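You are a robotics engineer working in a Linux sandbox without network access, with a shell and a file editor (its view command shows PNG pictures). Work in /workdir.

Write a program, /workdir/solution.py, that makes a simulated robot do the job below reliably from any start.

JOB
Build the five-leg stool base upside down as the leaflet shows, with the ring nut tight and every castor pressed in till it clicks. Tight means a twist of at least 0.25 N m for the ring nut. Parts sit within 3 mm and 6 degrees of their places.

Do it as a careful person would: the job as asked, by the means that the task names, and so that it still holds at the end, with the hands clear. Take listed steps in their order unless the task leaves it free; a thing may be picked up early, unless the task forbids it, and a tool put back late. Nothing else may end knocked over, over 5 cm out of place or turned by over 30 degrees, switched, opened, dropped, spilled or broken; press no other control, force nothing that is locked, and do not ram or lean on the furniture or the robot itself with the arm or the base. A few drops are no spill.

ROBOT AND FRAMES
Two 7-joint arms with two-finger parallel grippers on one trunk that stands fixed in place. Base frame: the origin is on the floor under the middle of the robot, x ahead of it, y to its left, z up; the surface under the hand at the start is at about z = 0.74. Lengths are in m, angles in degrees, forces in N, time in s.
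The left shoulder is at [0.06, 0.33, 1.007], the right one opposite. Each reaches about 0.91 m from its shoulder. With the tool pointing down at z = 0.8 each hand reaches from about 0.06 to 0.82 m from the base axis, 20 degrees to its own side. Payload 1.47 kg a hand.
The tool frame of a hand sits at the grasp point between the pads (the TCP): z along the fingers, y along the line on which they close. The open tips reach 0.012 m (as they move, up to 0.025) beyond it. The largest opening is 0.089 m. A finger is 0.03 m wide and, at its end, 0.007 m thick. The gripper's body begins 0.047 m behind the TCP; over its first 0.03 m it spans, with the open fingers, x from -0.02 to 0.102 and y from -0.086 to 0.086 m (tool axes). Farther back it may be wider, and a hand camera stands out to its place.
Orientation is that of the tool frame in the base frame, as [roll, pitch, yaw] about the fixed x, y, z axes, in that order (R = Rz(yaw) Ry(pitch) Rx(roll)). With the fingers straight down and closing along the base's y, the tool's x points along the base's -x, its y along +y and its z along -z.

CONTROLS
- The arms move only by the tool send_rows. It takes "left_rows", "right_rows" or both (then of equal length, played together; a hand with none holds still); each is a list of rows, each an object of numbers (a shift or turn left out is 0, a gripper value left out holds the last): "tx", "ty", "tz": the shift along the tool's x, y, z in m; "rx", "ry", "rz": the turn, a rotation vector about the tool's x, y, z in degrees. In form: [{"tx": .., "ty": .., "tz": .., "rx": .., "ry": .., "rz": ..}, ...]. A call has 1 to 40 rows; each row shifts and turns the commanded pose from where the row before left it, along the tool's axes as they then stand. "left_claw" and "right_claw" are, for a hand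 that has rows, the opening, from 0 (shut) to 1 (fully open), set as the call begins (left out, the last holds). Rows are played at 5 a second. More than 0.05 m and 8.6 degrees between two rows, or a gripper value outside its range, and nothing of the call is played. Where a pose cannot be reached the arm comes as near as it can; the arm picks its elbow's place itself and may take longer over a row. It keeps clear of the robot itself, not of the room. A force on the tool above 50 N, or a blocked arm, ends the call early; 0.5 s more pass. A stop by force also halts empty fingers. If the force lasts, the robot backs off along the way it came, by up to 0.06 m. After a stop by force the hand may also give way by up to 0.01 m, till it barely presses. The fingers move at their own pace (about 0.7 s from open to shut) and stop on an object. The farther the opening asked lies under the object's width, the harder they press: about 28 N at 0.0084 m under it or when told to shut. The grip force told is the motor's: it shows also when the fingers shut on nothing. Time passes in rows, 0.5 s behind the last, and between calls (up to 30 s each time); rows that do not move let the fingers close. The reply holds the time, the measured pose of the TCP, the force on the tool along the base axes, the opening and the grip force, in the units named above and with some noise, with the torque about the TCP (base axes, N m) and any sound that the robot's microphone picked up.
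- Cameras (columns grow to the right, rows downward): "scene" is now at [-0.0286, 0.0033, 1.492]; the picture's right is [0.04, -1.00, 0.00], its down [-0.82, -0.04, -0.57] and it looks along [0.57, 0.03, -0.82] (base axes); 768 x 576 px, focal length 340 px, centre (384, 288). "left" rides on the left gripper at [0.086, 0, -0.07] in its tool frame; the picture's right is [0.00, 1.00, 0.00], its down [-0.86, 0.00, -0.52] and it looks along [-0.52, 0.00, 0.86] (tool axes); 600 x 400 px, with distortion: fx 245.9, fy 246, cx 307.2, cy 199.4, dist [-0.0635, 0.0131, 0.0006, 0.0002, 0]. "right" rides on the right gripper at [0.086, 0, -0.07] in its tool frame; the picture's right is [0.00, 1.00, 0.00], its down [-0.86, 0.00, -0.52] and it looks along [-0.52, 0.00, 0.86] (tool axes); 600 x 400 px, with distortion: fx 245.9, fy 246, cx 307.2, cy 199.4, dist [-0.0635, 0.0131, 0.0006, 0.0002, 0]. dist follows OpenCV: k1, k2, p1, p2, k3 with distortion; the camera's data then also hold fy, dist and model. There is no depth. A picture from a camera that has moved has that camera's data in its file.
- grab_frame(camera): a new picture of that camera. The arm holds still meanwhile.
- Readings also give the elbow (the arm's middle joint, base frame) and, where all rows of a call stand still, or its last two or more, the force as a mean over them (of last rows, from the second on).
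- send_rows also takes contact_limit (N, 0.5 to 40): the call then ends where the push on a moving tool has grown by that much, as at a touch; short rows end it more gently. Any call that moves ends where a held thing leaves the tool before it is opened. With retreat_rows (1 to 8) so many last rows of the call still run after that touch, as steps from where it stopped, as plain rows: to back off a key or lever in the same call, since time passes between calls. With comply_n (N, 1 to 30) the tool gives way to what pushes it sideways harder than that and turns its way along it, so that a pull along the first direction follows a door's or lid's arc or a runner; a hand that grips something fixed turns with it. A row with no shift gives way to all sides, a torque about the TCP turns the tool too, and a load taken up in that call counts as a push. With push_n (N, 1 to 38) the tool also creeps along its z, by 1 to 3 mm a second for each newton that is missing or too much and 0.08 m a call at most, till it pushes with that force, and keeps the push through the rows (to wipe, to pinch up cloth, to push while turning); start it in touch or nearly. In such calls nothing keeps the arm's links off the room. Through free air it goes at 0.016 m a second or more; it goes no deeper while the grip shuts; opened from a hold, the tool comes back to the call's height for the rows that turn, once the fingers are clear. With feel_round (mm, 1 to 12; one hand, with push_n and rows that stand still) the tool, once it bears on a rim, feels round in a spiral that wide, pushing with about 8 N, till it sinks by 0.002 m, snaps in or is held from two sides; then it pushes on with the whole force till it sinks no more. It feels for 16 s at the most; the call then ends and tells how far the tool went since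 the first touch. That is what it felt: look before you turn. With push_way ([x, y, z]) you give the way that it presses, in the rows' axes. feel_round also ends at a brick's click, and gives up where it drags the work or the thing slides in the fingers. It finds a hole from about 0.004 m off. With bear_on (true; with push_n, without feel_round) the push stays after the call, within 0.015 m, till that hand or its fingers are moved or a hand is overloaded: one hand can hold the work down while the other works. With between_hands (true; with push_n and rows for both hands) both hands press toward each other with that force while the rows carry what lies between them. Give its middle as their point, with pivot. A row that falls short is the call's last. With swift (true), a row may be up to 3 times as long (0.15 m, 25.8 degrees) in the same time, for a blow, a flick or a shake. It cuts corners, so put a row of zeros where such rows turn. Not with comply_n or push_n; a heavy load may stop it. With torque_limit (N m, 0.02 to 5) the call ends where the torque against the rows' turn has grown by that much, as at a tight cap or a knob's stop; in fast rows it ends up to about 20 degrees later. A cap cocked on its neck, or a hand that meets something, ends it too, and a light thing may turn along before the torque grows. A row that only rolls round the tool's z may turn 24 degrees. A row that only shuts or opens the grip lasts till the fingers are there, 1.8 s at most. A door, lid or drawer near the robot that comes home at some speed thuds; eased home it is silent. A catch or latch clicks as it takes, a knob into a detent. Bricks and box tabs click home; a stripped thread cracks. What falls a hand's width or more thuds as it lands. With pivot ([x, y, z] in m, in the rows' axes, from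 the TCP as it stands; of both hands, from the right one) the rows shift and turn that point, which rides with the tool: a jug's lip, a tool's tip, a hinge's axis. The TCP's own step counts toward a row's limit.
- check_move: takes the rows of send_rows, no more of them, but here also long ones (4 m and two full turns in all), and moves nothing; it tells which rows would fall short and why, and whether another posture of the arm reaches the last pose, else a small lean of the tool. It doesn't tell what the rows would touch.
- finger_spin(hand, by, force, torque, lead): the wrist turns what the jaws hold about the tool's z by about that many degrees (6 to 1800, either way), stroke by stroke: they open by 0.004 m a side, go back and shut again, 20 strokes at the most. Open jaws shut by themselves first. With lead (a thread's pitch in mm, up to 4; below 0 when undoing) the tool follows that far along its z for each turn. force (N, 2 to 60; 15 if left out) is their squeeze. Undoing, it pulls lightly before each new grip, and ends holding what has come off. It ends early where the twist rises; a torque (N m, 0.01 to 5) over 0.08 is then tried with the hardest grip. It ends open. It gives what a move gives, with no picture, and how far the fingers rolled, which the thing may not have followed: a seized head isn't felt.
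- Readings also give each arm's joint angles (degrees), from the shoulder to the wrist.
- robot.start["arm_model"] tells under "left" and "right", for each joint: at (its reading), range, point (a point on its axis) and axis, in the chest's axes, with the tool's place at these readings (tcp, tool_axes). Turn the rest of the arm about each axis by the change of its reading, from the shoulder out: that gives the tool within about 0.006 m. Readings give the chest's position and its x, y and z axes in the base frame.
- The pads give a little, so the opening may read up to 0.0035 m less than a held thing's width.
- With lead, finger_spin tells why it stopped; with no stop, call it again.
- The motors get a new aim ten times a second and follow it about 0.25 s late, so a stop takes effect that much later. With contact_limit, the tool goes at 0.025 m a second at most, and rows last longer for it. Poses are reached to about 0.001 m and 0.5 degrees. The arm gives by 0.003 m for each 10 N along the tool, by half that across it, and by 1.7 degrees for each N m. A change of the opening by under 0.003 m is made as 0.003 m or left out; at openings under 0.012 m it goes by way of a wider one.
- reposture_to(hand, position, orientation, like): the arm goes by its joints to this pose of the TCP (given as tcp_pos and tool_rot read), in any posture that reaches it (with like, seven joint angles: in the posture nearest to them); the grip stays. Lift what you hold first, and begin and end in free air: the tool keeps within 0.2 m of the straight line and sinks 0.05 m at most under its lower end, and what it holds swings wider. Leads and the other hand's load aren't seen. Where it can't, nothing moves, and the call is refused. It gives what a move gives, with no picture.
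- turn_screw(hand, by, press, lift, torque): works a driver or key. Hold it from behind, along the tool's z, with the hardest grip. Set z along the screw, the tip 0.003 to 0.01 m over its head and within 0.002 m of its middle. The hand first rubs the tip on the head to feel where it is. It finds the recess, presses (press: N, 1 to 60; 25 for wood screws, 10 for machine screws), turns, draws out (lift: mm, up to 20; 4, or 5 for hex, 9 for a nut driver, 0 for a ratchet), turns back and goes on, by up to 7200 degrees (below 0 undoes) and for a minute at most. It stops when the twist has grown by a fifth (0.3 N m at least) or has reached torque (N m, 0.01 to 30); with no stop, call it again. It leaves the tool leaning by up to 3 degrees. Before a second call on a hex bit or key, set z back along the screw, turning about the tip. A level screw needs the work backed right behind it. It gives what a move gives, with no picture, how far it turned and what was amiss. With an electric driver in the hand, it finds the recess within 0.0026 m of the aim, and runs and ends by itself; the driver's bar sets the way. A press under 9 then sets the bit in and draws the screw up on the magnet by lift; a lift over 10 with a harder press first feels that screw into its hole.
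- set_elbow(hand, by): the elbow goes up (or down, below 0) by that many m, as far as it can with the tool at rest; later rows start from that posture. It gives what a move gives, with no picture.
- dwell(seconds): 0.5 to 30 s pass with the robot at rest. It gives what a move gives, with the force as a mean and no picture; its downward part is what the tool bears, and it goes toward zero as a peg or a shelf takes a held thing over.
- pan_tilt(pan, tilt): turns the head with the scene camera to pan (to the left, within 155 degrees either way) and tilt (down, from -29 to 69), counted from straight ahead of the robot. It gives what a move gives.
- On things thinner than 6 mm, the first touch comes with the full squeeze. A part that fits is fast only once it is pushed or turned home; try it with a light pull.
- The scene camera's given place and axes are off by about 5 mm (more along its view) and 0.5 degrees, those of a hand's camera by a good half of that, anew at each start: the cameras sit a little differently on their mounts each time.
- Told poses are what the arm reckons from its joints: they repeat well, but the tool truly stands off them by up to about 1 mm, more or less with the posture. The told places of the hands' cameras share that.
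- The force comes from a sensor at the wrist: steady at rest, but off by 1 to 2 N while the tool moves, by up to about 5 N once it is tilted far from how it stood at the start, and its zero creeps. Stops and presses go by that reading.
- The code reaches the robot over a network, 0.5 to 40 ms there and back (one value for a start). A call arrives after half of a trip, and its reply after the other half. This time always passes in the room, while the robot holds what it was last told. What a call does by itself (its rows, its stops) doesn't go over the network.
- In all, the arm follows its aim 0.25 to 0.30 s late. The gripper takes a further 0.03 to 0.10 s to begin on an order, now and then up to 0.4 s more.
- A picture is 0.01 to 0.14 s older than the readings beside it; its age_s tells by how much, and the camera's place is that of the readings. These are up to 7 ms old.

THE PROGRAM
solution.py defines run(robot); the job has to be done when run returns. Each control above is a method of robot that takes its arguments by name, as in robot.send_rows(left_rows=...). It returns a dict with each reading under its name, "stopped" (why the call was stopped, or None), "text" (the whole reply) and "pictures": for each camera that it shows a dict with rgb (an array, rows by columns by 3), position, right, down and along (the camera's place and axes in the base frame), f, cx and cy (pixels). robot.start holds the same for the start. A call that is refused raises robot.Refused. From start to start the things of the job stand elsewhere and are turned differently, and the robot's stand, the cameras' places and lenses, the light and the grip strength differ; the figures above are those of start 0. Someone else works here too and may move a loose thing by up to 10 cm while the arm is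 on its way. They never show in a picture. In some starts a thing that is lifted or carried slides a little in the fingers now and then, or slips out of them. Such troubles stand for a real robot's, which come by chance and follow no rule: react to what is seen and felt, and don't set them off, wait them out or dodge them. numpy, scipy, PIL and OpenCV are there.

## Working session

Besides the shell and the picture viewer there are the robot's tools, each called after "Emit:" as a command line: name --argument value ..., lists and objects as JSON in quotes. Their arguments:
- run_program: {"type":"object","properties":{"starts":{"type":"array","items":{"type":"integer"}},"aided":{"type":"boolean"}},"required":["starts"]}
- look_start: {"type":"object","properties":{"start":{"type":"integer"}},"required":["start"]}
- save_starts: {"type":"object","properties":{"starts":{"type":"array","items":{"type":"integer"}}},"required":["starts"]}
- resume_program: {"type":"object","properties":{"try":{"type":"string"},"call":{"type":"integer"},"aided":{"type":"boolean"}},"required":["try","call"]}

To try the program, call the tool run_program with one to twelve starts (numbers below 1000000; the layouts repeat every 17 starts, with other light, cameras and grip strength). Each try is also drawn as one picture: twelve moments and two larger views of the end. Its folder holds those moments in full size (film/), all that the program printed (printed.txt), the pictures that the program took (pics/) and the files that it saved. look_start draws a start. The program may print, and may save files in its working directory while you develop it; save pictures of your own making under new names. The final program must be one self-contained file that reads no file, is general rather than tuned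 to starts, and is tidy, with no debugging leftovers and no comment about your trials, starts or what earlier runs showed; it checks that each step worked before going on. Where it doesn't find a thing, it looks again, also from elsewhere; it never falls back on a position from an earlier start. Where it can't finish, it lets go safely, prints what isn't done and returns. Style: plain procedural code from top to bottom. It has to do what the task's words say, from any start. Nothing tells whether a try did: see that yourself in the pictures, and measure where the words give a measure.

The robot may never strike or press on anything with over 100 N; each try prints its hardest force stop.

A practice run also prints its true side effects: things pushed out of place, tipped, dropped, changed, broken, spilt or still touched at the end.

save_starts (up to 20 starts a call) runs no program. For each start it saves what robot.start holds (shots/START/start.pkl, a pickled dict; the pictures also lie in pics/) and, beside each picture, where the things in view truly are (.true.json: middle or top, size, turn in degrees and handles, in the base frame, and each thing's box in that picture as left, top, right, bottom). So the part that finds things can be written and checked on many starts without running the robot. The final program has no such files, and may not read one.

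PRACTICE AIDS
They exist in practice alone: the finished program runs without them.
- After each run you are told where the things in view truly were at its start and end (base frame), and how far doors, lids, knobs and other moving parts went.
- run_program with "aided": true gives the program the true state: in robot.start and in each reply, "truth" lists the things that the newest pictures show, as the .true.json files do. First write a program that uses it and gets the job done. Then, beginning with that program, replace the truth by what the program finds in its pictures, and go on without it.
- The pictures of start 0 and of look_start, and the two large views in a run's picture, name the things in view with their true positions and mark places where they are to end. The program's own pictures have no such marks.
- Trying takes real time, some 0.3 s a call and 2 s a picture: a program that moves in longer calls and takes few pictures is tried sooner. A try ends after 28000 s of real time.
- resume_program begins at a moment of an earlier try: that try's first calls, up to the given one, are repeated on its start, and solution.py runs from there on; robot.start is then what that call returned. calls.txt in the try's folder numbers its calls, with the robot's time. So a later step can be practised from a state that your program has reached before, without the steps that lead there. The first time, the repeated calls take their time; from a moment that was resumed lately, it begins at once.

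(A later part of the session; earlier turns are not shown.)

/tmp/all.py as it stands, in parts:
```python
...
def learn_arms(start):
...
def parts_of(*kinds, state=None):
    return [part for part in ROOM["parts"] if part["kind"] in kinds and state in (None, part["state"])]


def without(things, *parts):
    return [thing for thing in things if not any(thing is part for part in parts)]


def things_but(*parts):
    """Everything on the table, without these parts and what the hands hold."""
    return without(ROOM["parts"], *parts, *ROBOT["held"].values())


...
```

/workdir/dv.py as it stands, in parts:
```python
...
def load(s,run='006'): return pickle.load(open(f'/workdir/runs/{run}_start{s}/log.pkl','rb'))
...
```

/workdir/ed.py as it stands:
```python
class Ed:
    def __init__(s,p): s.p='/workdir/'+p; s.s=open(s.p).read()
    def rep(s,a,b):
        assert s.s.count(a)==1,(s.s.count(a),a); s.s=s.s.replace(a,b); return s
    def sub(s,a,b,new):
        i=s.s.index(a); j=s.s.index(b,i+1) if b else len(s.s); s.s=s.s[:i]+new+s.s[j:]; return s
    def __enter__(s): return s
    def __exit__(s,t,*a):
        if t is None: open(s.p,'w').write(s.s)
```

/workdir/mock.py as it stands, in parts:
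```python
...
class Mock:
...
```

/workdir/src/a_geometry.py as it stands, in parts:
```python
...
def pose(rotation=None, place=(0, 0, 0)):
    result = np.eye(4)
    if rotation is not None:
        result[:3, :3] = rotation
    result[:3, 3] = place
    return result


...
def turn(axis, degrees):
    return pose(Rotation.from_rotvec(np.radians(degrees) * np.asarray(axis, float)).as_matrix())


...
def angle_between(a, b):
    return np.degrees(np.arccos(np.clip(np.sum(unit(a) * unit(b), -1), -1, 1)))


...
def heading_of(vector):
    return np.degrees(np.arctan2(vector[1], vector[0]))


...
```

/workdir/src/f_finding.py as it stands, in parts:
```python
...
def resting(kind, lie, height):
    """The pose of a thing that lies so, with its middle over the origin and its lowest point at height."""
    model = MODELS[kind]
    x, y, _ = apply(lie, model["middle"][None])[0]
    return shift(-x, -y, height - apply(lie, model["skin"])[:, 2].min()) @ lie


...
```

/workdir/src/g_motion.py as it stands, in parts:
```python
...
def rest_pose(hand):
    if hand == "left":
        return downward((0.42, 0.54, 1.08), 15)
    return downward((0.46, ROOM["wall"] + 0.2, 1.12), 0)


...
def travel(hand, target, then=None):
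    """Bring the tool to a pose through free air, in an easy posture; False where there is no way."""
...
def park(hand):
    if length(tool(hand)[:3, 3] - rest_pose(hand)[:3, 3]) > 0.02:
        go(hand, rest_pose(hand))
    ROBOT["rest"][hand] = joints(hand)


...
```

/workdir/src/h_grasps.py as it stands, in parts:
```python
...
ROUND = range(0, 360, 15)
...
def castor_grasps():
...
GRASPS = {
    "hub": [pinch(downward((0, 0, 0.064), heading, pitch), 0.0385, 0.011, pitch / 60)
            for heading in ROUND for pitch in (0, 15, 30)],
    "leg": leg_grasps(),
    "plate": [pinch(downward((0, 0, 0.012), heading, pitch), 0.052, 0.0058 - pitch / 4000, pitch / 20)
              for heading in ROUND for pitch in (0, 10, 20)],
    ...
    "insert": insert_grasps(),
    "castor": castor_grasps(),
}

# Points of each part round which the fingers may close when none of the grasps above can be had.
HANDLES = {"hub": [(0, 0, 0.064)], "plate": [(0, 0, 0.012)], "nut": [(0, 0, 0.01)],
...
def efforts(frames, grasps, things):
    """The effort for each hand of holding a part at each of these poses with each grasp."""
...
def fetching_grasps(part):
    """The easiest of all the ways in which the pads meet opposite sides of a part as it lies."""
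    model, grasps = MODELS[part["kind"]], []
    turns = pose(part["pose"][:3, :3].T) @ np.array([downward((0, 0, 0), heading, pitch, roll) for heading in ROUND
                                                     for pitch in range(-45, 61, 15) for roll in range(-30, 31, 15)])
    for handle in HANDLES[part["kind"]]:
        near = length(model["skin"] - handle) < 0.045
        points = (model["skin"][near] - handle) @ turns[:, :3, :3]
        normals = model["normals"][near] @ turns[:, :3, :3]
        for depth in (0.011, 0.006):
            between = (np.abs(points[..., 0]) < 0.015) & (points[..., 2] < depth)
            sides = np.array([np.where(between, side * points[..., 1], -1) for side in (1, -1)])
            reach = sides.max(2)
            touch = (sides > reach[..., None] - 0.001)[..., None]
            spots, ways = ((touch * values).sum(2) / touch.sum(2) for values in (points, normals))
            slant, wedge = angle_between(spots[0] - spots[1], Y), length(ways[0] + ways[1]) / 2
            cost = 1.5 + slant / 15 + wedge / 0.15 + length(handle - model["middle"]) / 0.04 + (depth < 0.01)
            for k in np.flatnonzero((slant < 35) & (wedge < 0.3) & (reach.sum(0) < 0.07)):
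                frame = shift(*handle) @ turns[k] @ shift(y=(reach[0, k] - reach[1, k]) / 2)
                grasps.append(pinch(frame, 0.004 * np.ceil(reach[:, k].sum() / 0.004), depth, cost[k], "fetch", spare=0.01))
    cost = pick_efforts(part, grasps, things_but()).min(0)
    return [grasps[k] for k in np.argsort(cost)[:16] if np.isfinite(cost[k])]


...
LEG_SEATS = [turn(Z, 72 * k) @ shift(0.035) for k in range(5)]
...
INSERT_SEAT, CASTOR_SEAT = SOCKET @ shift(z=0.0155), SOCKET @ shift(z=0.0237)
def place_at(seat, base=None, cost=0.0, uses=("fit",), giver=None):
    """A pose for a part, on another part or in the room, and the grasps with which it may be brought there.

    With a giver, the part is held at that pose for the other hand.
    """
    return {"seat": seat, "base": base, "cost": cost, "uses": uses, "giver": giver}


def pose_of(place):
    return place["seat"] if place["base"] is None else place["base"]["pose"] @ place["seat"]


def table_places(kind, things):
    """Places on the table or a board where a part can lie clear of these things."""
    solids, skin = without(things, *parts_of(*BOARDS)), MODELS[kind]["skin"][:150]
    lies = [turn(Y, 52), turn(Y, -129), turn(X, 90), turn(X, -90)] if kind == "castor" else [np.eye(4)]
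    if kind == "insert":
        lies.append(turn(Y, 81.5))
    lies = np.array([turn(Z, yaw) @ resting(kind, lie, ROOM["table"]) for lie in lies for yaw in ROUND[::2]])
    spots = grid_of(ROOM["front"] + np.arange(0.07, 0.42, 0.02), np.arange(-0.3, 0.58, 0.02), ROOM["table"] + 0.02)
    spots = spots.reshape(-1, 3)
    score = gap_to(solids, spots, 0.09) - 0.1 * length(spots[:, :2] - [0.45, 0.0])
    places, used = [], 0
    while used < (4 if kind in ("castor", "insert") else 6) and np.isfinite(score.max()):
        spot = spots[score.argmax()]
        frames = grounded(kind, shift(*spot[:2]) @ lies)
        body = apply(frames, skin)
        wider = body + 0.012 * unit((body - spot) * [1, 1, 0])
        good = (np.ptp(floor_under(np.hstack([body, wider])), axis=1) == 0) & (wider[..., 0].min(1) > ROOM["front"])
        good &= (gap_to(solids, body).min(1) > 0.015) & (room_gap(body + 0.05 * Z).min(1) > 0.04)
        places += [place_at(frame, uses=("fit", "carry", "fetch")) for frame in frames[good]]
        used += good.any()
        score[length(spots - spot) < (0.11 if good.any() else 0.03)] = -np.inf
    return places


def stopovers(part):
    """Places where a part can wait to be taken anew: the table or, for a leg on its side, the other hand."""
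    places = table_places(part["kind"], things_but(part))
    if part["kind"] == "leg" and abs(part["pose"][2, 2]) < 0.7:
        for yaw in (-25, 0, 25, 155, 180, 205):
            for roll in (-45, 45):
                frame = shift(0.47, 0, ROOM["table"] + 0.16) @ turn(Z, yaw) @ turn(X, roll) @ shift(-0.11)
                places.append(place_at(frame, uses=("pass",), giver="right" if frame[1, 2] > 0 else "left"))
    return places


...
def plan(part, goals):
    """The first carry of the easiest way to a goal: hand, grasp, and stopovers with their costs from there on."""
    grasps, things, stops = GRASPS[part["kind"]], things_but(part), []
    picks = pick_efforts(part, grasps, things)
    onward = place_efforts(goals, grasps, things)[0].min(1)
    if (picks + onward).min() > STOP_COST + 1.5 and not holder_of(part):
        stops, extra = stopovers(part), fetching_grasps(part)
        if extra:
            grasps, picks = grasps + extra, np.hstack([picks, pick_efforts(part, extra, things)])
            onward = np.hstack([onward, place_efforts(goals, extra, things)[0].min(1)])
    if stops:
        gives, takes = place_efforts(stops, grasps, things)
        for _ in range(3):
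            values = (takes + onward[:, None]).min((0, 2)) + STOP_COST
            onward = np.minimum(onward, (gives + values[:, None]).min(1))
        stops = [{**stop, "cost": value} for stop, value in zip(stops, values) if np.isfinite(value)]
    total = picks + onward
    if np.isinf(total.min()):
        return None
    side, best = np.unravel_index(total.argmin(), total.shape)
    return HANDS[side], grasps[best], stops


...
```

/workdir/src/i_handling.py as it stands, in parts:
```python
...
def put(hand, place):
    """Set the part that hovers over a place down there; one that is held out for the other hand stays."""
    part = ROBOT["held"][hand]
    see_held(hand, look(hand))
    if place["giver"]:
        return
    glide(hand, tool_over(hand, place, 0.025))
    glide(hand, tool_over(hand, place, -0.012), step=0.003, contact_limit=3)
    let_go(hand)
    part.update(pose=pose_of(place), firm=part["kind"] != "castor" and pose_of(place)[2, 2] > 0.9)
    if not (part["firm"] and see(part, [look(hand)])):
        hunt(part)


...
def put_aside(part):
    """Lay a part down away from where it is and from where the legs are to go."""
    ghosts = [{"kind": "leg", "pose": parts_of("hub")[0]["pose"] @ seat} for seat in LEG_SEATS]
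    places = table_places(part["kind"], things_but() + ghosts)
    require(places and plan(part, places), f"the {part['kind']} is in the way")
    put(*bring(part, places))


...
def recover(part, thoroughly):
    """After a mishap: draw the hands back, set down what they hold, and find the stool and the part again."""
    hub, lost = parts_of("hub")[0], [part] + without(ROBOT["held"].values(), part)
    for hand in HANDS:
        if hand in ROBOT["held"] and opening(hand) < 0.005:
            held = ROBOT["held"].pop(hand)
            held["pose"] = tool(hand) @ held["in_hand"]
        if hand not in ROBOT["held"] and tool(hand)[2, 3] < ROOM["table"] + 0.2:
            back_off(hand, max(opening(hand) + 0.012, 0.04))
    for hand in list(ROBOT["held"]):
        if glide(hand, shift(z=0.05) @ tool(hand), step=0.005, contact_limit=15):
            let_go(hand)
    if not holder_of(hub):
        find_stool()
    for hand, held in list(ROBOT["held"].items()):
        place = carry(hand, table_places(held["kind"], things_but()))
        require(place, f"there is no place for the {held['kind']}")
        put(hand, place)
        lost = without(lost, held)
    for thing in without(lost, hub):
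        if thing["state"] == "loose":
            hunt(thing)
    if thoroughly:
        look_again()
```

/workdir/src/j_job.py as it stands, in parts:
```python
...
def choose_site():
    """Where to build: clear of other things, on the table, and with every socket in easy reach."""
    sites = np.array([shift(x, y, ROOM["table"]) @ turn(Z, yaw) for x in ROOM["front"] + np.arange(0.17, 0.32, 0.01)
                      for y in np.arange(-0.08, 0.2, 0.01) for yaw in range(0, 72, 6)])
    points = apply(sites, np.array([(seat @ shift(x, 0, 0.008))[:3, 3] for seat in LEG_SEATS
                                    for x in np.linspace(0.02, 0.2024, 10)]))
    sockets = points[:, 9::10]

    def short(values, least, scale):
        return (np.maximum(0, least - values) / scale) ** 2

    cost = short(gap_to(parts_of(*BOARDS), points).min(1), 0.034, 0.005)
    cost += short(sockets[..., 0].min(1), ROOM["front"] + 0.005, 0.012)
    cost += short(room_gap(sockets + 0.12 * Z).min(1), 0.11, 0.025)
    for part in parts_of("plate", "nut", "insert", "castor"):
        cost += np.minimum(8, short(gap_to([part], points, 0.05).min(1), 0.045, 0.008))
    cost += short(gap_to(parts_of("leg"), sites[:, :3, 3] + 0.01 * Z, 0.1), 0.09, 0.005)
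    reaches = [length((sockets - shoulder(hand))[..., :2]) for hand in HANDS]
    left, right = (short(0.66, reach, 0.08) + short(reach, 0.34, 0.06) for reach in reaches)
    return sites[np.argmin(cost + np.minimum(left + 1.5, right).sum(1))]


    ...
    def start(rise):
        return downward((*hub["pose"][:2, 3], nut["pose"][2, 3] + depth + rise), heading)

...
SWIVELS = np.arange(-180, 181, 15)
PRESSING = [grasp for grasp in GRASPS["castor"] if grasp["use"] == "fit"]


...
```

```bash
cd /workdir; cat t13.py; cat off.py | head -60
```

```text
exec(open('off.py').read())
ims=[]
for s in range(17):
    room,parts=pickle.load(open(f'v/found{s}.pkl','rb')); ROOM.update(room); ROOM['parts']=parts
    S=380; im=np.full((int(.95*S),int(1.5*S),3),255,np.uint8)
    def uv(p): p=np.asarray(p); return np.stack([(0.8-p[...,1])*S,(1.08-p[...,0])*S],-1).astype(np.int32)
    cv2.line(im,uv([ROOM['front'],.8]),uv([ROOM['front'],-.7]),(0,0,0)); cv2.line(im,uv([0,ROOM['wall']]),uv([1.2,ROOM['wall']]),(0,0,0),2)
    cv2.line(im,uv(apply(ROOM['leaflet'],np.array([[0,.21,0]]))[0]),uv(apply(ROOM['leaflet'],np.array([[0,-.21,0]]))[0]),(255,0,0),2)
    for y in (.33,-.33): cv2.circle(im,uv([.06,y]),int(.72*S),(200,200,200),1)
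    for p in parts:
        col={'tray':(170,210,235),'board':(170,210,235),'hub':(130,130,130),'plate':(0,200,230),'nut':(0,120,255),'leg':(0,0,0),'insert':(255,150,0),'castor':(0,150,0)}[p['kind']]
        if not p['firm']: col=(0,0,255) if p['kind']!='insert' else (255,0,255)
        pts=uv(apply(p['pose'],MODELS[p['kind']]['skin']))
        if p['kind'] in BOARDS: cv2.fillConvexPoly(im,cv2.convexHull(pts),col)
        else:
            for u in pts: cv2.circle(im,u,1,col,-1)
    cv2.putText(im,str(s),(5,25),0,.9,(0,0,0),2); cv2.rectangle(im,(0,0),(im.shape[1]-1,im.shape[0]-1),(150,150,150))
    if s in (0,2,3,4,5,7,8,9,11,12,13,14): ims.append(im)
    o=[]
    for p in parts:
        if not p['firm']: o.append(f"{p['kind'][0].upper()}{np.round(1000*middle_of(p)).astype(int).tolist()} z{r1(p['pose'][:3,2],1)} y{r1(p['pose'][:3,1],1)}")
    print(s,'w%.0f'%(1000*ROOM['wall']),' | '.join(o).replace(', ',' ').replace('-0.0','0').replace('0.0','0').replace('0.','.').replace('1.0','1'))
grid(ims,3,'v/a.png')
import pickle, glob, sys, time, re, traceback
for f in sorted(glob.glob('/workdir/src/[a-z]_*.py')): exec(compile(open(f).read(),f,'exec'))
def r1(x,k=1000): return np.round(np.asarray(x)*k,1).tolist()
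def six(T): return r1(T[:3,3])+r1(Rotation.from_matrix(T[:3,:3]).as_rotvec(degrees=True),1)
def dsix(A,B): return r1(B[:3,3]-A[:3,3])+r1(Rotation.from_matrix(B[:3,:3]@A[:3,:3].T).as_rotvec(degrees=True),1)
def fat(v):
    v.setdefault('load',[])
    smooth=cv2.GaussianBlur(v['rgb'].astype(np.float32),(0,0),0.7); v['slopes']=[np.rint(cv2.Sobel(smooth,cv2.CV_32F,dx,1-dx,scale=2)).astype(np.int16) for dx in (1,0)]; return v
def load_case(path):
    (n,room,rob,now),k,views=pickle.load(open(glob.glob(path)[0],'rb')); ROOM.update(room); ROBOT.update(rob); ROBOT['now']=now
    return (ROOM['parts'][k[0]] if k else None),[fat(v) for v in views]
TRUTH={}
for l in open('/workdir/v/truth.txt'):
    if l.startswith('start'): cur=TRUTH.setdefault(int(l.split()[1]),[])
    else:
        m=re.match(r'\s+\w+ (\w+) (\[.*?\]) (\[.*?\]) (\S+) (\S+)',l); cur.append((m[1],np.array(eval(m[2])),float(m[4]),float(m[5])))
def box_middle(p): s=MODELS[p['kind']]['skin']; return apply(p['pose'],(s.max(0)+s.min(0))[None]/2)[0]
def gam(rgb,g=0.7): return (255*(rgb[:,:,::-1]/255.)**g).astype(np.uint8)
def grid(ims,cols,out):
    h=max(i.shape[0] for i in ims); w=max(i.shape[1] for i in ims); M=np.zeros((h*((len(ims)+cols-1)//cols),w*cols,3),np.uint8)
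    for k,i in enumerate(ims): M[k//cols*h:k//cols*h+i.shape[0],k%cols*w:k%cols*w+i.shape[1]]=i
    cv2.imwrite(out,M)
def overlay(view,parts,c=None,size=None,px=500,others=(),text=''):
    cam=camera_of(view)
    if c is None: s=px/600; M=np.array([[s,0,0],[0,s,0]]); sh=(px,int(view['rgb'].shape[0]*s))
    else:
        l=apply(inverse(cam),np.array(c)[None])[0]; uv=pixels(view,l); s=px/(size*view['focus'][0]/l[2]); M=np.array([[s,0,px/2-s*uv[0]],[0,s,px/2-s*uv[1]]]); sh=(px,px)
    im=cv2.warpAffine(gam(view['rgb']),M,sh,flags=cv2.INTER_CUBIC)
    for k,part in enumerate(parts):
        T=inverse(cam)@part['pose']; pts,_=seen_edges(view,part['kind'],T,[*others,*without(parts,part)])
        for u in pixels(view,apply(T,pts))@M[:,:2].T+M[:,2]: cv2.circle(im,(int(u[0]*8),int(u[1]*8)),7,((0,0,255),(0,255,0),(255,0,0))[min(k,2)],-1,cv2.LINE_AA,3)
    cv2.putText(im,text,(3,14),0,.5,(0,255,255)); return im
```

```bash
cd /workdir; export OMP_NUM_THREADS=1; sed -i 's/if s in (0,2,3,4,5,7,8,9,11,12,13,14)/if s in (3,5,7,12,14,15)/; s/S=380/S=440/' t13.py; python t13.py | cut -c1-400 | grep -E "^(12|15|14) "; tail -n +29 m1.txt | cut -c1-300
```

```text
12 w-618 L[844 485 769] z[.2 0 1] y[.9 .3 -.2] | L[531 269 769] z[0 -.1 1] y[-1 0 0] | C[831 -497 777] z[-.6 -.8 0] y[0 0 1] | C[552 -483 805] z[0 .2 1] y[-1 .1 0] | C[465 -580 768] z[.7 -.8 0] y[-.8 -.7 0] | C[708 -477 804] z[-.1 -.5 .9] y[-1 .3 0]
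14 w-515 N[551 -156 759] z[0 .3 .9] y[0 .9 -.3] | L[844 494 768] z[.2 0 1] y[-.8 -.6 .2] | C[482 -480 767] z[-.1 .5 -.8] y[1 .3 0] | C[855 -407 771] z[.7 .6 -.3] y[.4 0 .9]
15 w-567 C[794 -484 772] z[-.9 .4 .2] y[0 -.4 .9]
  fit_insert Rfit[ .58 -.31]c.0 l0 ->table[ .53 -.06]l0 c4.0 Lfit[ .53 -.06]c.0 l0 ->leg[.64 .38]l0 c.0 cpu 10
```

View /workdir/v/a.png

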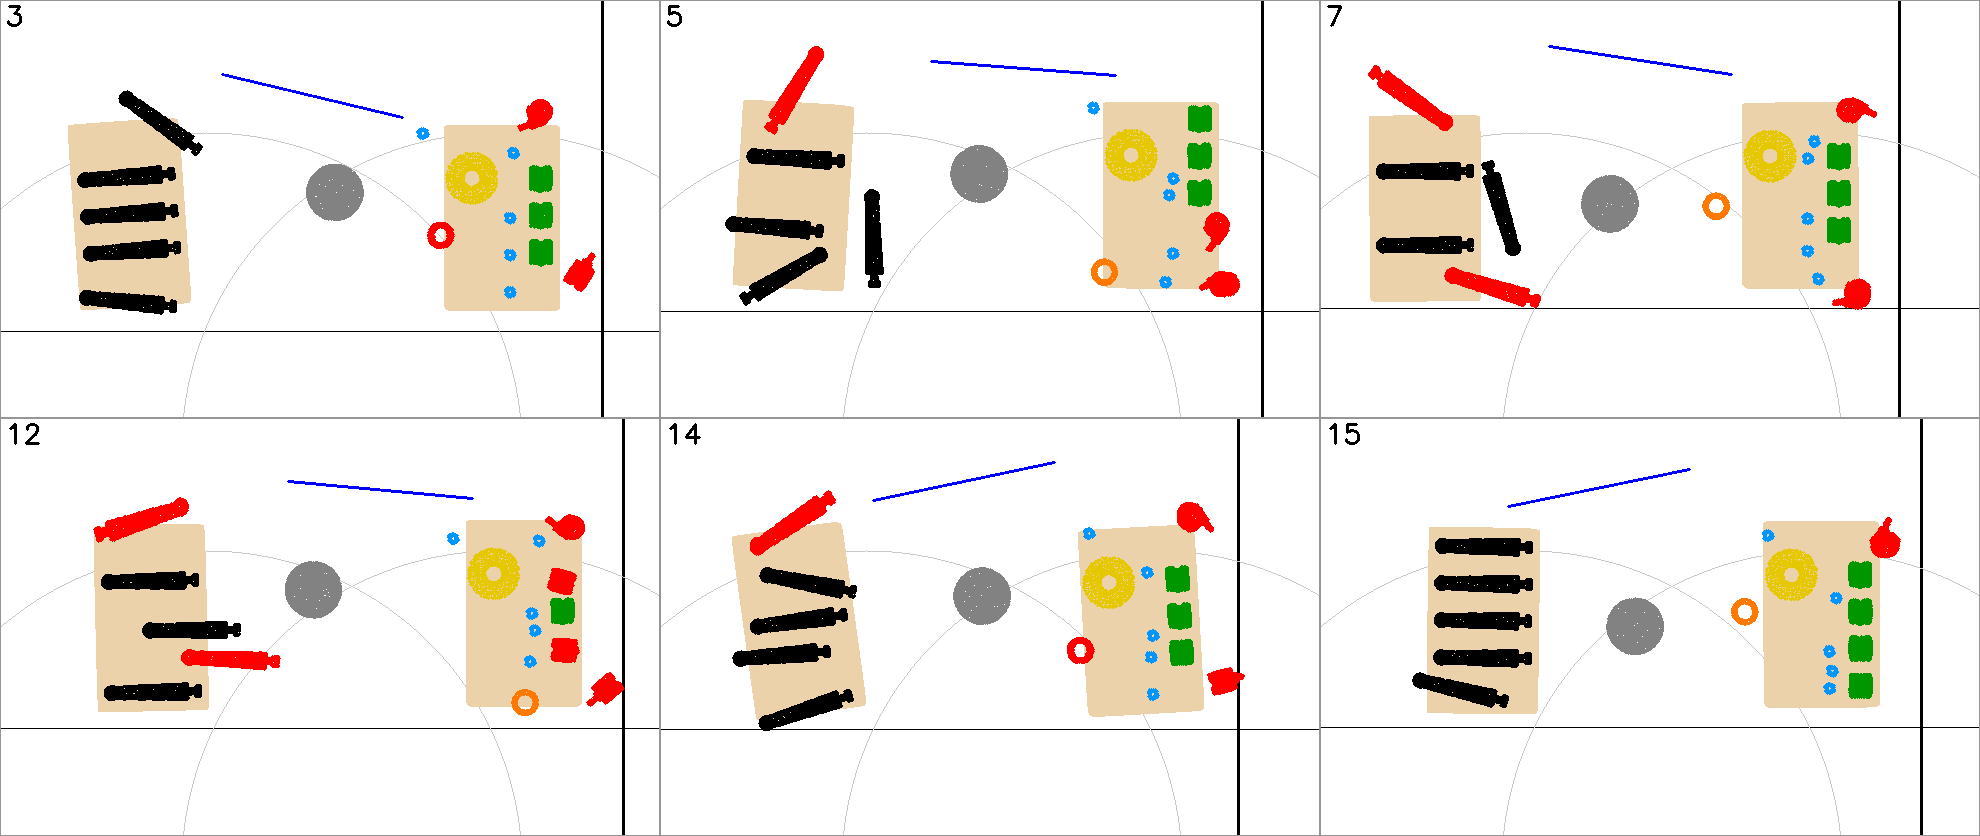

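```bash
cd /workdir; export OMP_NUM_THREADS=1; pkill -f mock.py; python - <<'E'
import re
s=open('mock.py').read()
s=s.replace("        if err:\n","        if err:\n            pickle.dump((ROOM,{k:v for k,v in ROBOT.items() if k!='link'}),open(f'v/mockfail{s}.pkl','wb'))\n")
open('mock.py','w').write(s)
E
(timeout 500 python mock.py 15 > m1.txt 2>&1 &); timeout 500 python mock.py 12 > m2.txt; cat > diag2.py <<'E'
import sys; args=sys.argv[1:]; sys.argv=sys.argv[:1]
exec(open('mock.py').read())
s=int(args[0]); room,rob=pickle.load(open(f'v/mockfail{s}.pkl','rb')); ROOM.update(room); ROBOT.update(rob)
R=Mock(ROBOT['now']); ROBOT['link']=R
exec(args[1])
E
python diag2.py 12 "
p=parts_of('leg',state='loose'); print([middle_of(q).round(3) for q in p]); p=p[0]
print('hub',parts_of('hub')[0]['pose'][:3,3], len(free_slots()))
ex=fetching_grasps(p); print(len(ex))
th=things_but(p)
for g,c in zip(ex,pick_efforts(p,ex,th)[0]): T=p['pose']@g['pose']; print(round(c,1),round(g['cost'],1),g['width'],(1000*g['pose'][:3,3]).round(),g['pose'][:3,2].round(2),g['pose'][:3,1].round(2))
st=stopovers(p); print(len(st),{tuple(middle_of({'kind':'leg','pose':pose_of(x)}).round(2)) for x in st})
gv,tk=place_efforts(st,ex,th); print(np.isfinite(gv).sum((0,1)))
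"
```

```text
[array([0.844, 0.485, 0.769])]
hub [ 5.65000000e-01 -4.16333634e-17  7.40000000e-01] 1
16
6.5 5.2 0.052000000000000005 [201. -12.  33.] [ 0.09  0.68 -0.73] [-0.03 -0.73 -0.68]
6.5 5.2 0.052000000000000005 [201. -12.  33.] [ 0.09  0.68 -0.73] [0.03 0.73 0.68]
6.7 5.9 0.07200000000000001 [79. -8. 33.] [-0.    0.55 -0.83] [-0.58 -0.68 -0.45]
6.7 5.9 0.07200000000000001 [79. -8. 33.] [-0.    0.55 -0.83] [0.58 0.68 0.45]
6.8 5.6 0.06 [ 45. -13.  34.] [ 0.22  0.65 -0.73] [0.25 0.68 0.69]
6.8 5.6 0.06 [ 45. -13.  34.] [ 0.22  0.65 -0.73] [-0.25 -0.68 -0.69]
6.7 6.1 0.044 [199.  -9.  36.] [ 0.37  0.62 -0.69] [ 0.56 -0.75 -0.36]
7.0 6.0 0.06 [ 24. -10.  40.] [-0.2   0.77 -0.61] [0.49 0.62 0.62]
7.1 5.9 0.052000000000000005 [199. -11.  32.] [ 0.22  0.65 -0.73] [-0.25 -0.68 -0.69]
7.1 5.9 0.052000000000000005 [199. -11.  32.] [ 0.22  0.65 -0.73] [0.25 0.68 0.69]
7.2 6.0 0.048 [204. -12.  33.] [-0.04  0.67 -0.74] [ 0.2  -0.72 -0.67]
7.2 6.0 0.048 [204. -12.  33.] [-0.04  0.67 -0.74] [-0.2   0.72  0.67]
7.2 6.7 0.056 [18. -6. 38.] [ 0.22  0.65 -0.73] [0.25 0.68 0.69]
7.2 6.7 0.056 [18. -6. 38.] [ 0.22  0.65 -0.73] [-0.25 -0.68 -0.69]
7.4 6.6 0.056 [25. -4. 39.] [-0.32  0.58 -0.75] [0.42 0.79 0.44]
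7.5 6.0 0.06 [ 24. -10.  40.] [-0.2   0.77 -0.61] [-0.49 -0.62 -0.62]
29 {(np.float64(0.55), np.float64(0.28), np.float64(0.76)), (np.float64(0.7), np.float64(-0.06), np.float64(0.76)), (np.float64(0.79), np.float64(-0.14), np.float64(0.76)), (np.float64(0.75), np.float64(0.18), np.float64(0.76)), (np.float64(0.7), np.float64(0.06), np.float64(0.76)), (np.float64(0.47), np.float64(0.2), np.float64(0.76))}
[0 0 0 0 0 0 0 0 0 0 0 0 0 0 0 0]
```

```bash
cd /workdir; export OMP_NUM_THREADS=1; python - <<'E'
from ed import Ed
with Ed('src/j_job.py') as e:
    e.rep("""    left, right = (short(0.66, reach, 0.08) + short(reach, 0.34, 0.06) for reach in reaches)
    return sites[np.argmin(cost + np.minimum(left + 1.5, right).sum(1))]
""","""    left, right = (short(0.66, reach, 0.08) + short(0.76, reach, 0.02) + short(reach, 0.34, 0.06) for reach in reaches)
    cost += np.minimum(left + 1.5, right).sum(1)
    best = np.argsort(cost)[:180:3]
    seats = (sites[best, None] @ np.array(LEG_SEATS) @ CASTOR_SEAT).reshape(-1, 4, 4)
    pressing = efforts(seats, PRESSING, parts_of(*BOARDS)).min((0, 2)).reshape(-1, 5)
    return sites[best[np.argmin(cost[best] + np.minimum(pressing, 50).sum(1))]]
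""")
    e.rep('PRESSING = [grasp for grasp in GRASPS["castor"] if grasp["use"] == "fit"]\n','')
    e.rep("np.arange(0.17, 0.32, 0.01)","np.arange(0.16, 0.32, 0.01)")
with Ed('src/h_grasps.py') as e:
    e.rep("""    "castor": castor_grasps(),
}
""","""    "castor": castor_grasps(),
}
PRESSING = [grasp for grasp in GRASPS["castor"] if grasp["use"] == "fit"]
""")
    e.rep("for roll in range(-30, 31, 15)])","for roll in range(-30, 31, 10)])")
    e.sub("def table_places","    spots = grid_of",'''def table_places(part, things):
    """Places on the table where a part can lie clear of these things: as it rests, or as it lay and may topple."""
    kind = part["kind"]
    solids, skin = without(things, *parts_of(*BOARDS)), MODELS[kind]["skin"][:150]
    lies = [turn(Y, 52), turn(Y, -129), turn(X, 90), turn(X, -90)] if kind == "castor" else [np.eye(4)]
    if kind == "insert":
        lies.append(turn(Y, 81.5))
    costs = np.repeat([0] * len(lies) + [3], 12)
    if all(angle_between(lie[2, :3], part["pose"][2, :3]) > 8 for lie in lies):
        lies.append(pose(part["pose"][:3, :3]))
    lies = np.array([turn(Z, yaw) @ resting(kind, lie, ROOM["table"]) for lie in lies for yaw in ROUND[::2]])
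''')
    e.rep("""places += [place_at(frame, uses=("fit", "carry", "fetch")) for frame in frames[good]]""","""places += [place_at(frames[k], None, costs[k], ("fit", "carry", "fetch")) for k in np.flatnonzero(good)]""")
    e.rep("""table_places(part["kind"], things_but(part))""","table_places(part, things_but(part))")
    e.rep("""        stops = [{**stop, "cost": value} for stop, value in zip(stops, values) if np.isfinite(value)]""","""        stops = [{**stop, "cost": stop["cost"] + value} for stop, value in zip(stops, values) if np.isfinite(value)]""")
with Ed('src/i_handling.py') as e:
    e.rep("""table_places(part["kind"], things_but() + ghosts)""","table_places(part, things_but() + ghosts)")
    e.rep("""table_places(held["kind"], things_but())""","table_places(held, things_but())")
    e.rep("pose_of(place)[2, 2] > 0.9)","pose_of(place)[2, 2] > 0.999)")
E
cat > t14.py <<'E'
import sys; args=sys.argv[1:]; sys.argv=sys.argv[:1]
exec(open('mock.py').read())
for s in range(17):
    room,parts=pickle.load(open(f'v/found{s}.pkl','rb')); ROOM.update(room); ROOM['parts']=parts; ROOM['wall']+=.003
    st=pickle.load(open(f'shots/{s}/start.pkl','rb')); R=Mock(st); ROBOT.update(link=R,now=R.now,held={},rest={}); learn_arms(st)
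    travel('left',rest_pose('left')); park('right'); park('left'); t=time.process_time()
    S=choose_site(); t=time.process_time()-t; seats=S@np.array(LEG_SEATS)@CASTOR_SEAT; e=efforts(seats,PRESSING,parts_of(*BOARDS)).min(2)
    print(s,'front %.2f'%ROOM['front'],S[:2,3].round(2),round(heading_of(S[:3,0])),'over %.0f'%(1000*(ROOM['front']-seats[:,0,3].min())),'L',e[0].round(1),'R',e[1].round(1),'cpu %.0f'%t)
E
python t14.py
```

```text
0 front 0.22 [0.48 0.05] 36 over -23 L [0.  0.1 0.3 0.8 0.9] R [2.4 3.8 0.  0.  0. ] cpu 2
1 front 0.22 [0.49 0.05] 36 over -33 L [0.  0.  0.2 0.8 1.2] R [2.6 3.8 0.  0.  0. ] cpu 2
2 front 0.22 [0.47 0.11] 36 over -13 L [0.  0.2 0.7 0.1 0.9] R [inf 6.9 0.  0.  0. ] cpu 2
3 front 0.33 [0.56 0.08] 18 over -4 L [0.6 0.  0.4 0.1 1.2] R [inf inf 0.3 0.  0. ] cpu 2
4 front 0.22 [0.52 0.05] 36 over -63 L [0.  0.  0.1 0.8 1.4] R [inf 3.8 0.  0.  0.4] cpu 2
5 front 0.37 [0.56 0.11] 0 over 2 L [1.3 0.  0.4 0.  0.4] R [inf inf 2.5 0.  0. ] cpu 2
6 front 0.32 [0.55 0.09] 18 over -4 L [0.5 0.  0.4 0.  1.1] R [inf inf 0.5 0.  0. ] cpu 2
7 front 0.38 [0.58 0.17] 6 over 6 L [1.3 0.  0.4 0.  0.4] R [inf inf  4.  0.  0.] cpu 2
8 front 0.33 [ 0.57 -0.  ] 36 over -3 L [0.4 0.  0.  2.2 inf] R [inf 2.2 0.  0.  0.4] cpu 2
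9 front 0.23 [0.49 0.05] 36 over -23 L [0.  0.  0.2 0.8 1.1] R [2.6 3.8 0.  0.  0. ] cpu 2
10 front 0.23 [0.48 0.02] 30 over -14 L [0.  0.  0.3 1.2 1.4] R [1.6 3.  0.  0.2 0. ] cpu 2
11 front 0.18 [0.46 0.06] 42 over -44 L [0.  0.5 0.2 0.7 1.1] R [3.  3.6 0.  0.  0. ] cpu 2
12 front 0.38 [ 0.61 -0.  ] 36 over 7 L [1.  0.  0.  2.7 inf] R [inf 2.6 0.  0.  1. ] cpu 2
13 front 0.27 [0.51 0.1 ] 30 over -4 L [0.  0.  0.5 0.1 0.9] R [inf 6.8 0.1 0.  0.1] cpu 2
14 front 0.37 [0.56 0.1 ] 0 over 2 L [1.3 0.  0.4 0.  0.5] R [inf inf 2.2 0.  0. ] cpu 2
15 front 0.38 [0.61 0.04] 30 over 6 L [1.  0.  0.  0.8 inf] R [inf inf 0.  0.  1.1] cpu 2
16 front 0.28 [0.52 0.09] 30 over -4 L [0.  0.  0.4 0.2 1. ] R [inf 6.3 0.  0.  0. ] cpu 2
```

```bash
cd /workdir; export OMP_NUM_THREADS=1; (timeout 560 python mock.py 15 7 > m1.txt 2>&1 &) ; timeout 560 python mock.py 12 3 > m2.txt 2>&1; sleep 20; cat m1.txt m2.txt | cut -c1-260
```

```text
===== 15
  fit_leg Lfetch[.79 .32]c3.7 l10 ->table[ .4 -.19]l10 c4.2 Rfit[ .4 -.19]c.0 l0 ->hub[.63 .02]l0 c.0 cpu 10
  fit_insert Rfit[ .47 -.36]c.0 l0 ->table[ .45 -.06]l0 c4.6 Lfit[ .45 -.06]c.2 l15 ->leg[.81 .16]l15 c.0 cpu 12
  fit_castor Rfit[ .62 -.43]c.2 l13 ->table[ .65 -.19]l37 c5.4 Lfit[ .65 -.19]c.5 l22 ->leg[.81 .16]l30 c.0 cpu 14
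  fit_castor Rfit[ .7 -.43]c.5 l27 ->table[ .65 -.19]l22 c5.3 Lfit[ .65 -.19]c.2 l37 ->leg[.55 .27]l15 c.0 cpu 19
  fit_castor Rfit[ .45 -.43]c.5 l8 ->table[ .48 -.3 ]l8 c11.2 Rfit[ .48 -.3 ]c1.0 l68 ->leg[ .79 -.12]l30 c.0 cpu 17
  fit_castor Rfetch[ .85 -.49]c3.2 l46 ->table[ .49 -.23]l26 c5.2 Rfit[ .49 -.23]c.2 l37 ->leg[ .52 -.18]l15 c.0 cpu 16
  total cpu 108 rows 312 swings 88 rad 140
===== 7
  fit_leg Lcarry[.92 .68]c.6 l41 ->table[ .42 -.09]l45 c4.4 Lfit[ .42 -.09]c.0 l0 ->hub[.61 .17]l0 c.0 cpu 13
  fit_insert Rfit[ .72 -.31]c.0 l0 ->table[ .51 -.04]l0 c4.0 Lfit[ .51 -.04]c.0 l0 ->leg[.63 .4 ]l0 c.0 cpu 13
  fit_insert Rfit[ .58 -.31]c.0 l0 ->table[ .51 -.04]l0 c4.6 Lfit[ .51 -.04]c.2 l15 ->leg[.81 .2 ]l15 c.0 cpu 14
  fit_castor Rfit[ .62 -.38]c1.0 l27 ->table[ .46 -.07]l22 c5.1 Lfit[ .46 -.07]c.2 l37 ->leg[.63 .4 ]l15 c.0 cpu 15
  fit_castor Rfit[ .71 -.38]c.5 l28 ->table[ .51 -.09]l22 c5.6 Lfit[ .51 -.09]c.5 l22 ->leg[.81 .2 ]l30 c.0 cpu 14
  fit_castor Rfetch[ .39 -.37]c3.3 l10 ->table[ .66 -.22]l17 c12.3 Rcarry[ .66 -.22]c1.0 l45 ->leg[ .68 -.04]l45 c5.0 Rfit[ .68 -.04]c.0 l0 swivel 90 cpu 22
   !! rows out of reach left [ 0.428 -0.042  0.876]
  fit_castor Rfetch[ .82 -.46]c2.0 l30 ->table[ .47 -.08]l30 c11.1 Lcarry[ .47 -.08]c1.0 l45 ->leg[.4 .01]l45 c4.0 Rfit[.4 .01]c.0 l0 swivel 0 cpu 20
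  total cpu 135 rows 336 swings 104 rad 155
===== 12
  fit_leg Lfetch[.81 .58]c5.0 l20 ->table[.48 .06]l20 c7.3 Rfit[.48 .06]c.0 l13 ->hub[ .63 -.02]l0 c.0 cpu 11
  fit_insert Rfit[ .53 -.41]c.0 l0 ->table[ .44 -.12]l0 c4.5 Lfit[ .44 -.12]c.2 l15 ->leg[.8 .14]l15 c.0 cpu 13
  fit_castor Rfit[ .62 -.48]c.2 l12 ->table[.44 .17]l37 c5.3 Lfit[.44 .17]c.5 l22 ->leg[.8 .14]l30 c.0 cpu 15
  fit_castor Rfit[ .55 -.51]c.0 l10 ->table[.4 .15]l52 c5.3 Rfit[.4 .15]c.5 l22 ->leg[ .8 -.14]l30 c.0 cpu 16
  fit_castor Rfit[ .71 -.47]c1.0 l2 ->leg[.52 .22]l30 c4.5 Lfit[.52 .22]c.0 l0 swivel 45 cpu 17
  fit_castor Rfetch[ .85 -.44]c3.5 l30 ->table[.49 .09]l60 c5.2 Rfit[.49 .09]c.2 l37 ->leg[ .53 -.23]l15 c.0 cpu 14
  fit_castor Rfetch[ .43 -.54]c2.4 l18 ->table[ .65 -.13]l18 c11.3 Rfit[ .65 -.13]c1.0 l62 ->leg[ .37 -. ]l30 c.0 cpu 14
  total cpu 119 rows 319 swings 100 rad 153
===== 3
  fit_insert Rfit[ .58 -.36]c.0 l0 ->table[ .56 -.1 ]l0 c4.5 Lfit[ .56 -.1 ]c.2 l15 ->leg[.78 .16]l15 c.0 cpu 14
  fit_insert Rfit[ .73 -.37]c.0 l0 ->table[.4 .02]l0 c4.0 Lfit[.4 .02]c.0 l0 ->leg[.55 .32]l0 c.0 cpu 14
  fit_castor Rfit[ .57 -.43]c.2 l13 ->table[ .56 -.15]l37 c5.3 Lfit[ .56 -.15]c.5 l22 ->leg[.78 .16]l30 c.0 cpu 16
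  fit_castor Rfit[ .49 -.43]c.5 l28 ->table[ .56 -.15]l22 c5.2 Lfit[ .56 -.15]c.2 l37 ->leg[.55 .32]l15 c.0 cpu 20
  fit_castor Rfetch[ .79 -.38]c2.1 l15 ->table[ .54 -.16]l17 c11.5 Lcarry[ .54 -.16]c1.0 l45 ->leg[.33 .15]l45 c4.3 Rfit[.33 .15]c.0 l0 swivel 0 cpu 23
  fit_castor Rfetch[ .5 -.55]c2.9 l18 ->table[ .41 -.31]l19 c17.3 Rcarry[ .41 -.31]c1.5 l69 ->leg[ .42 -.11]l60 c4.3 Rfit[ .42 -.11]c.0 l0 swivel 30 cpu 25
  total cpu 132 rows 326 swings 96 rad 141
```

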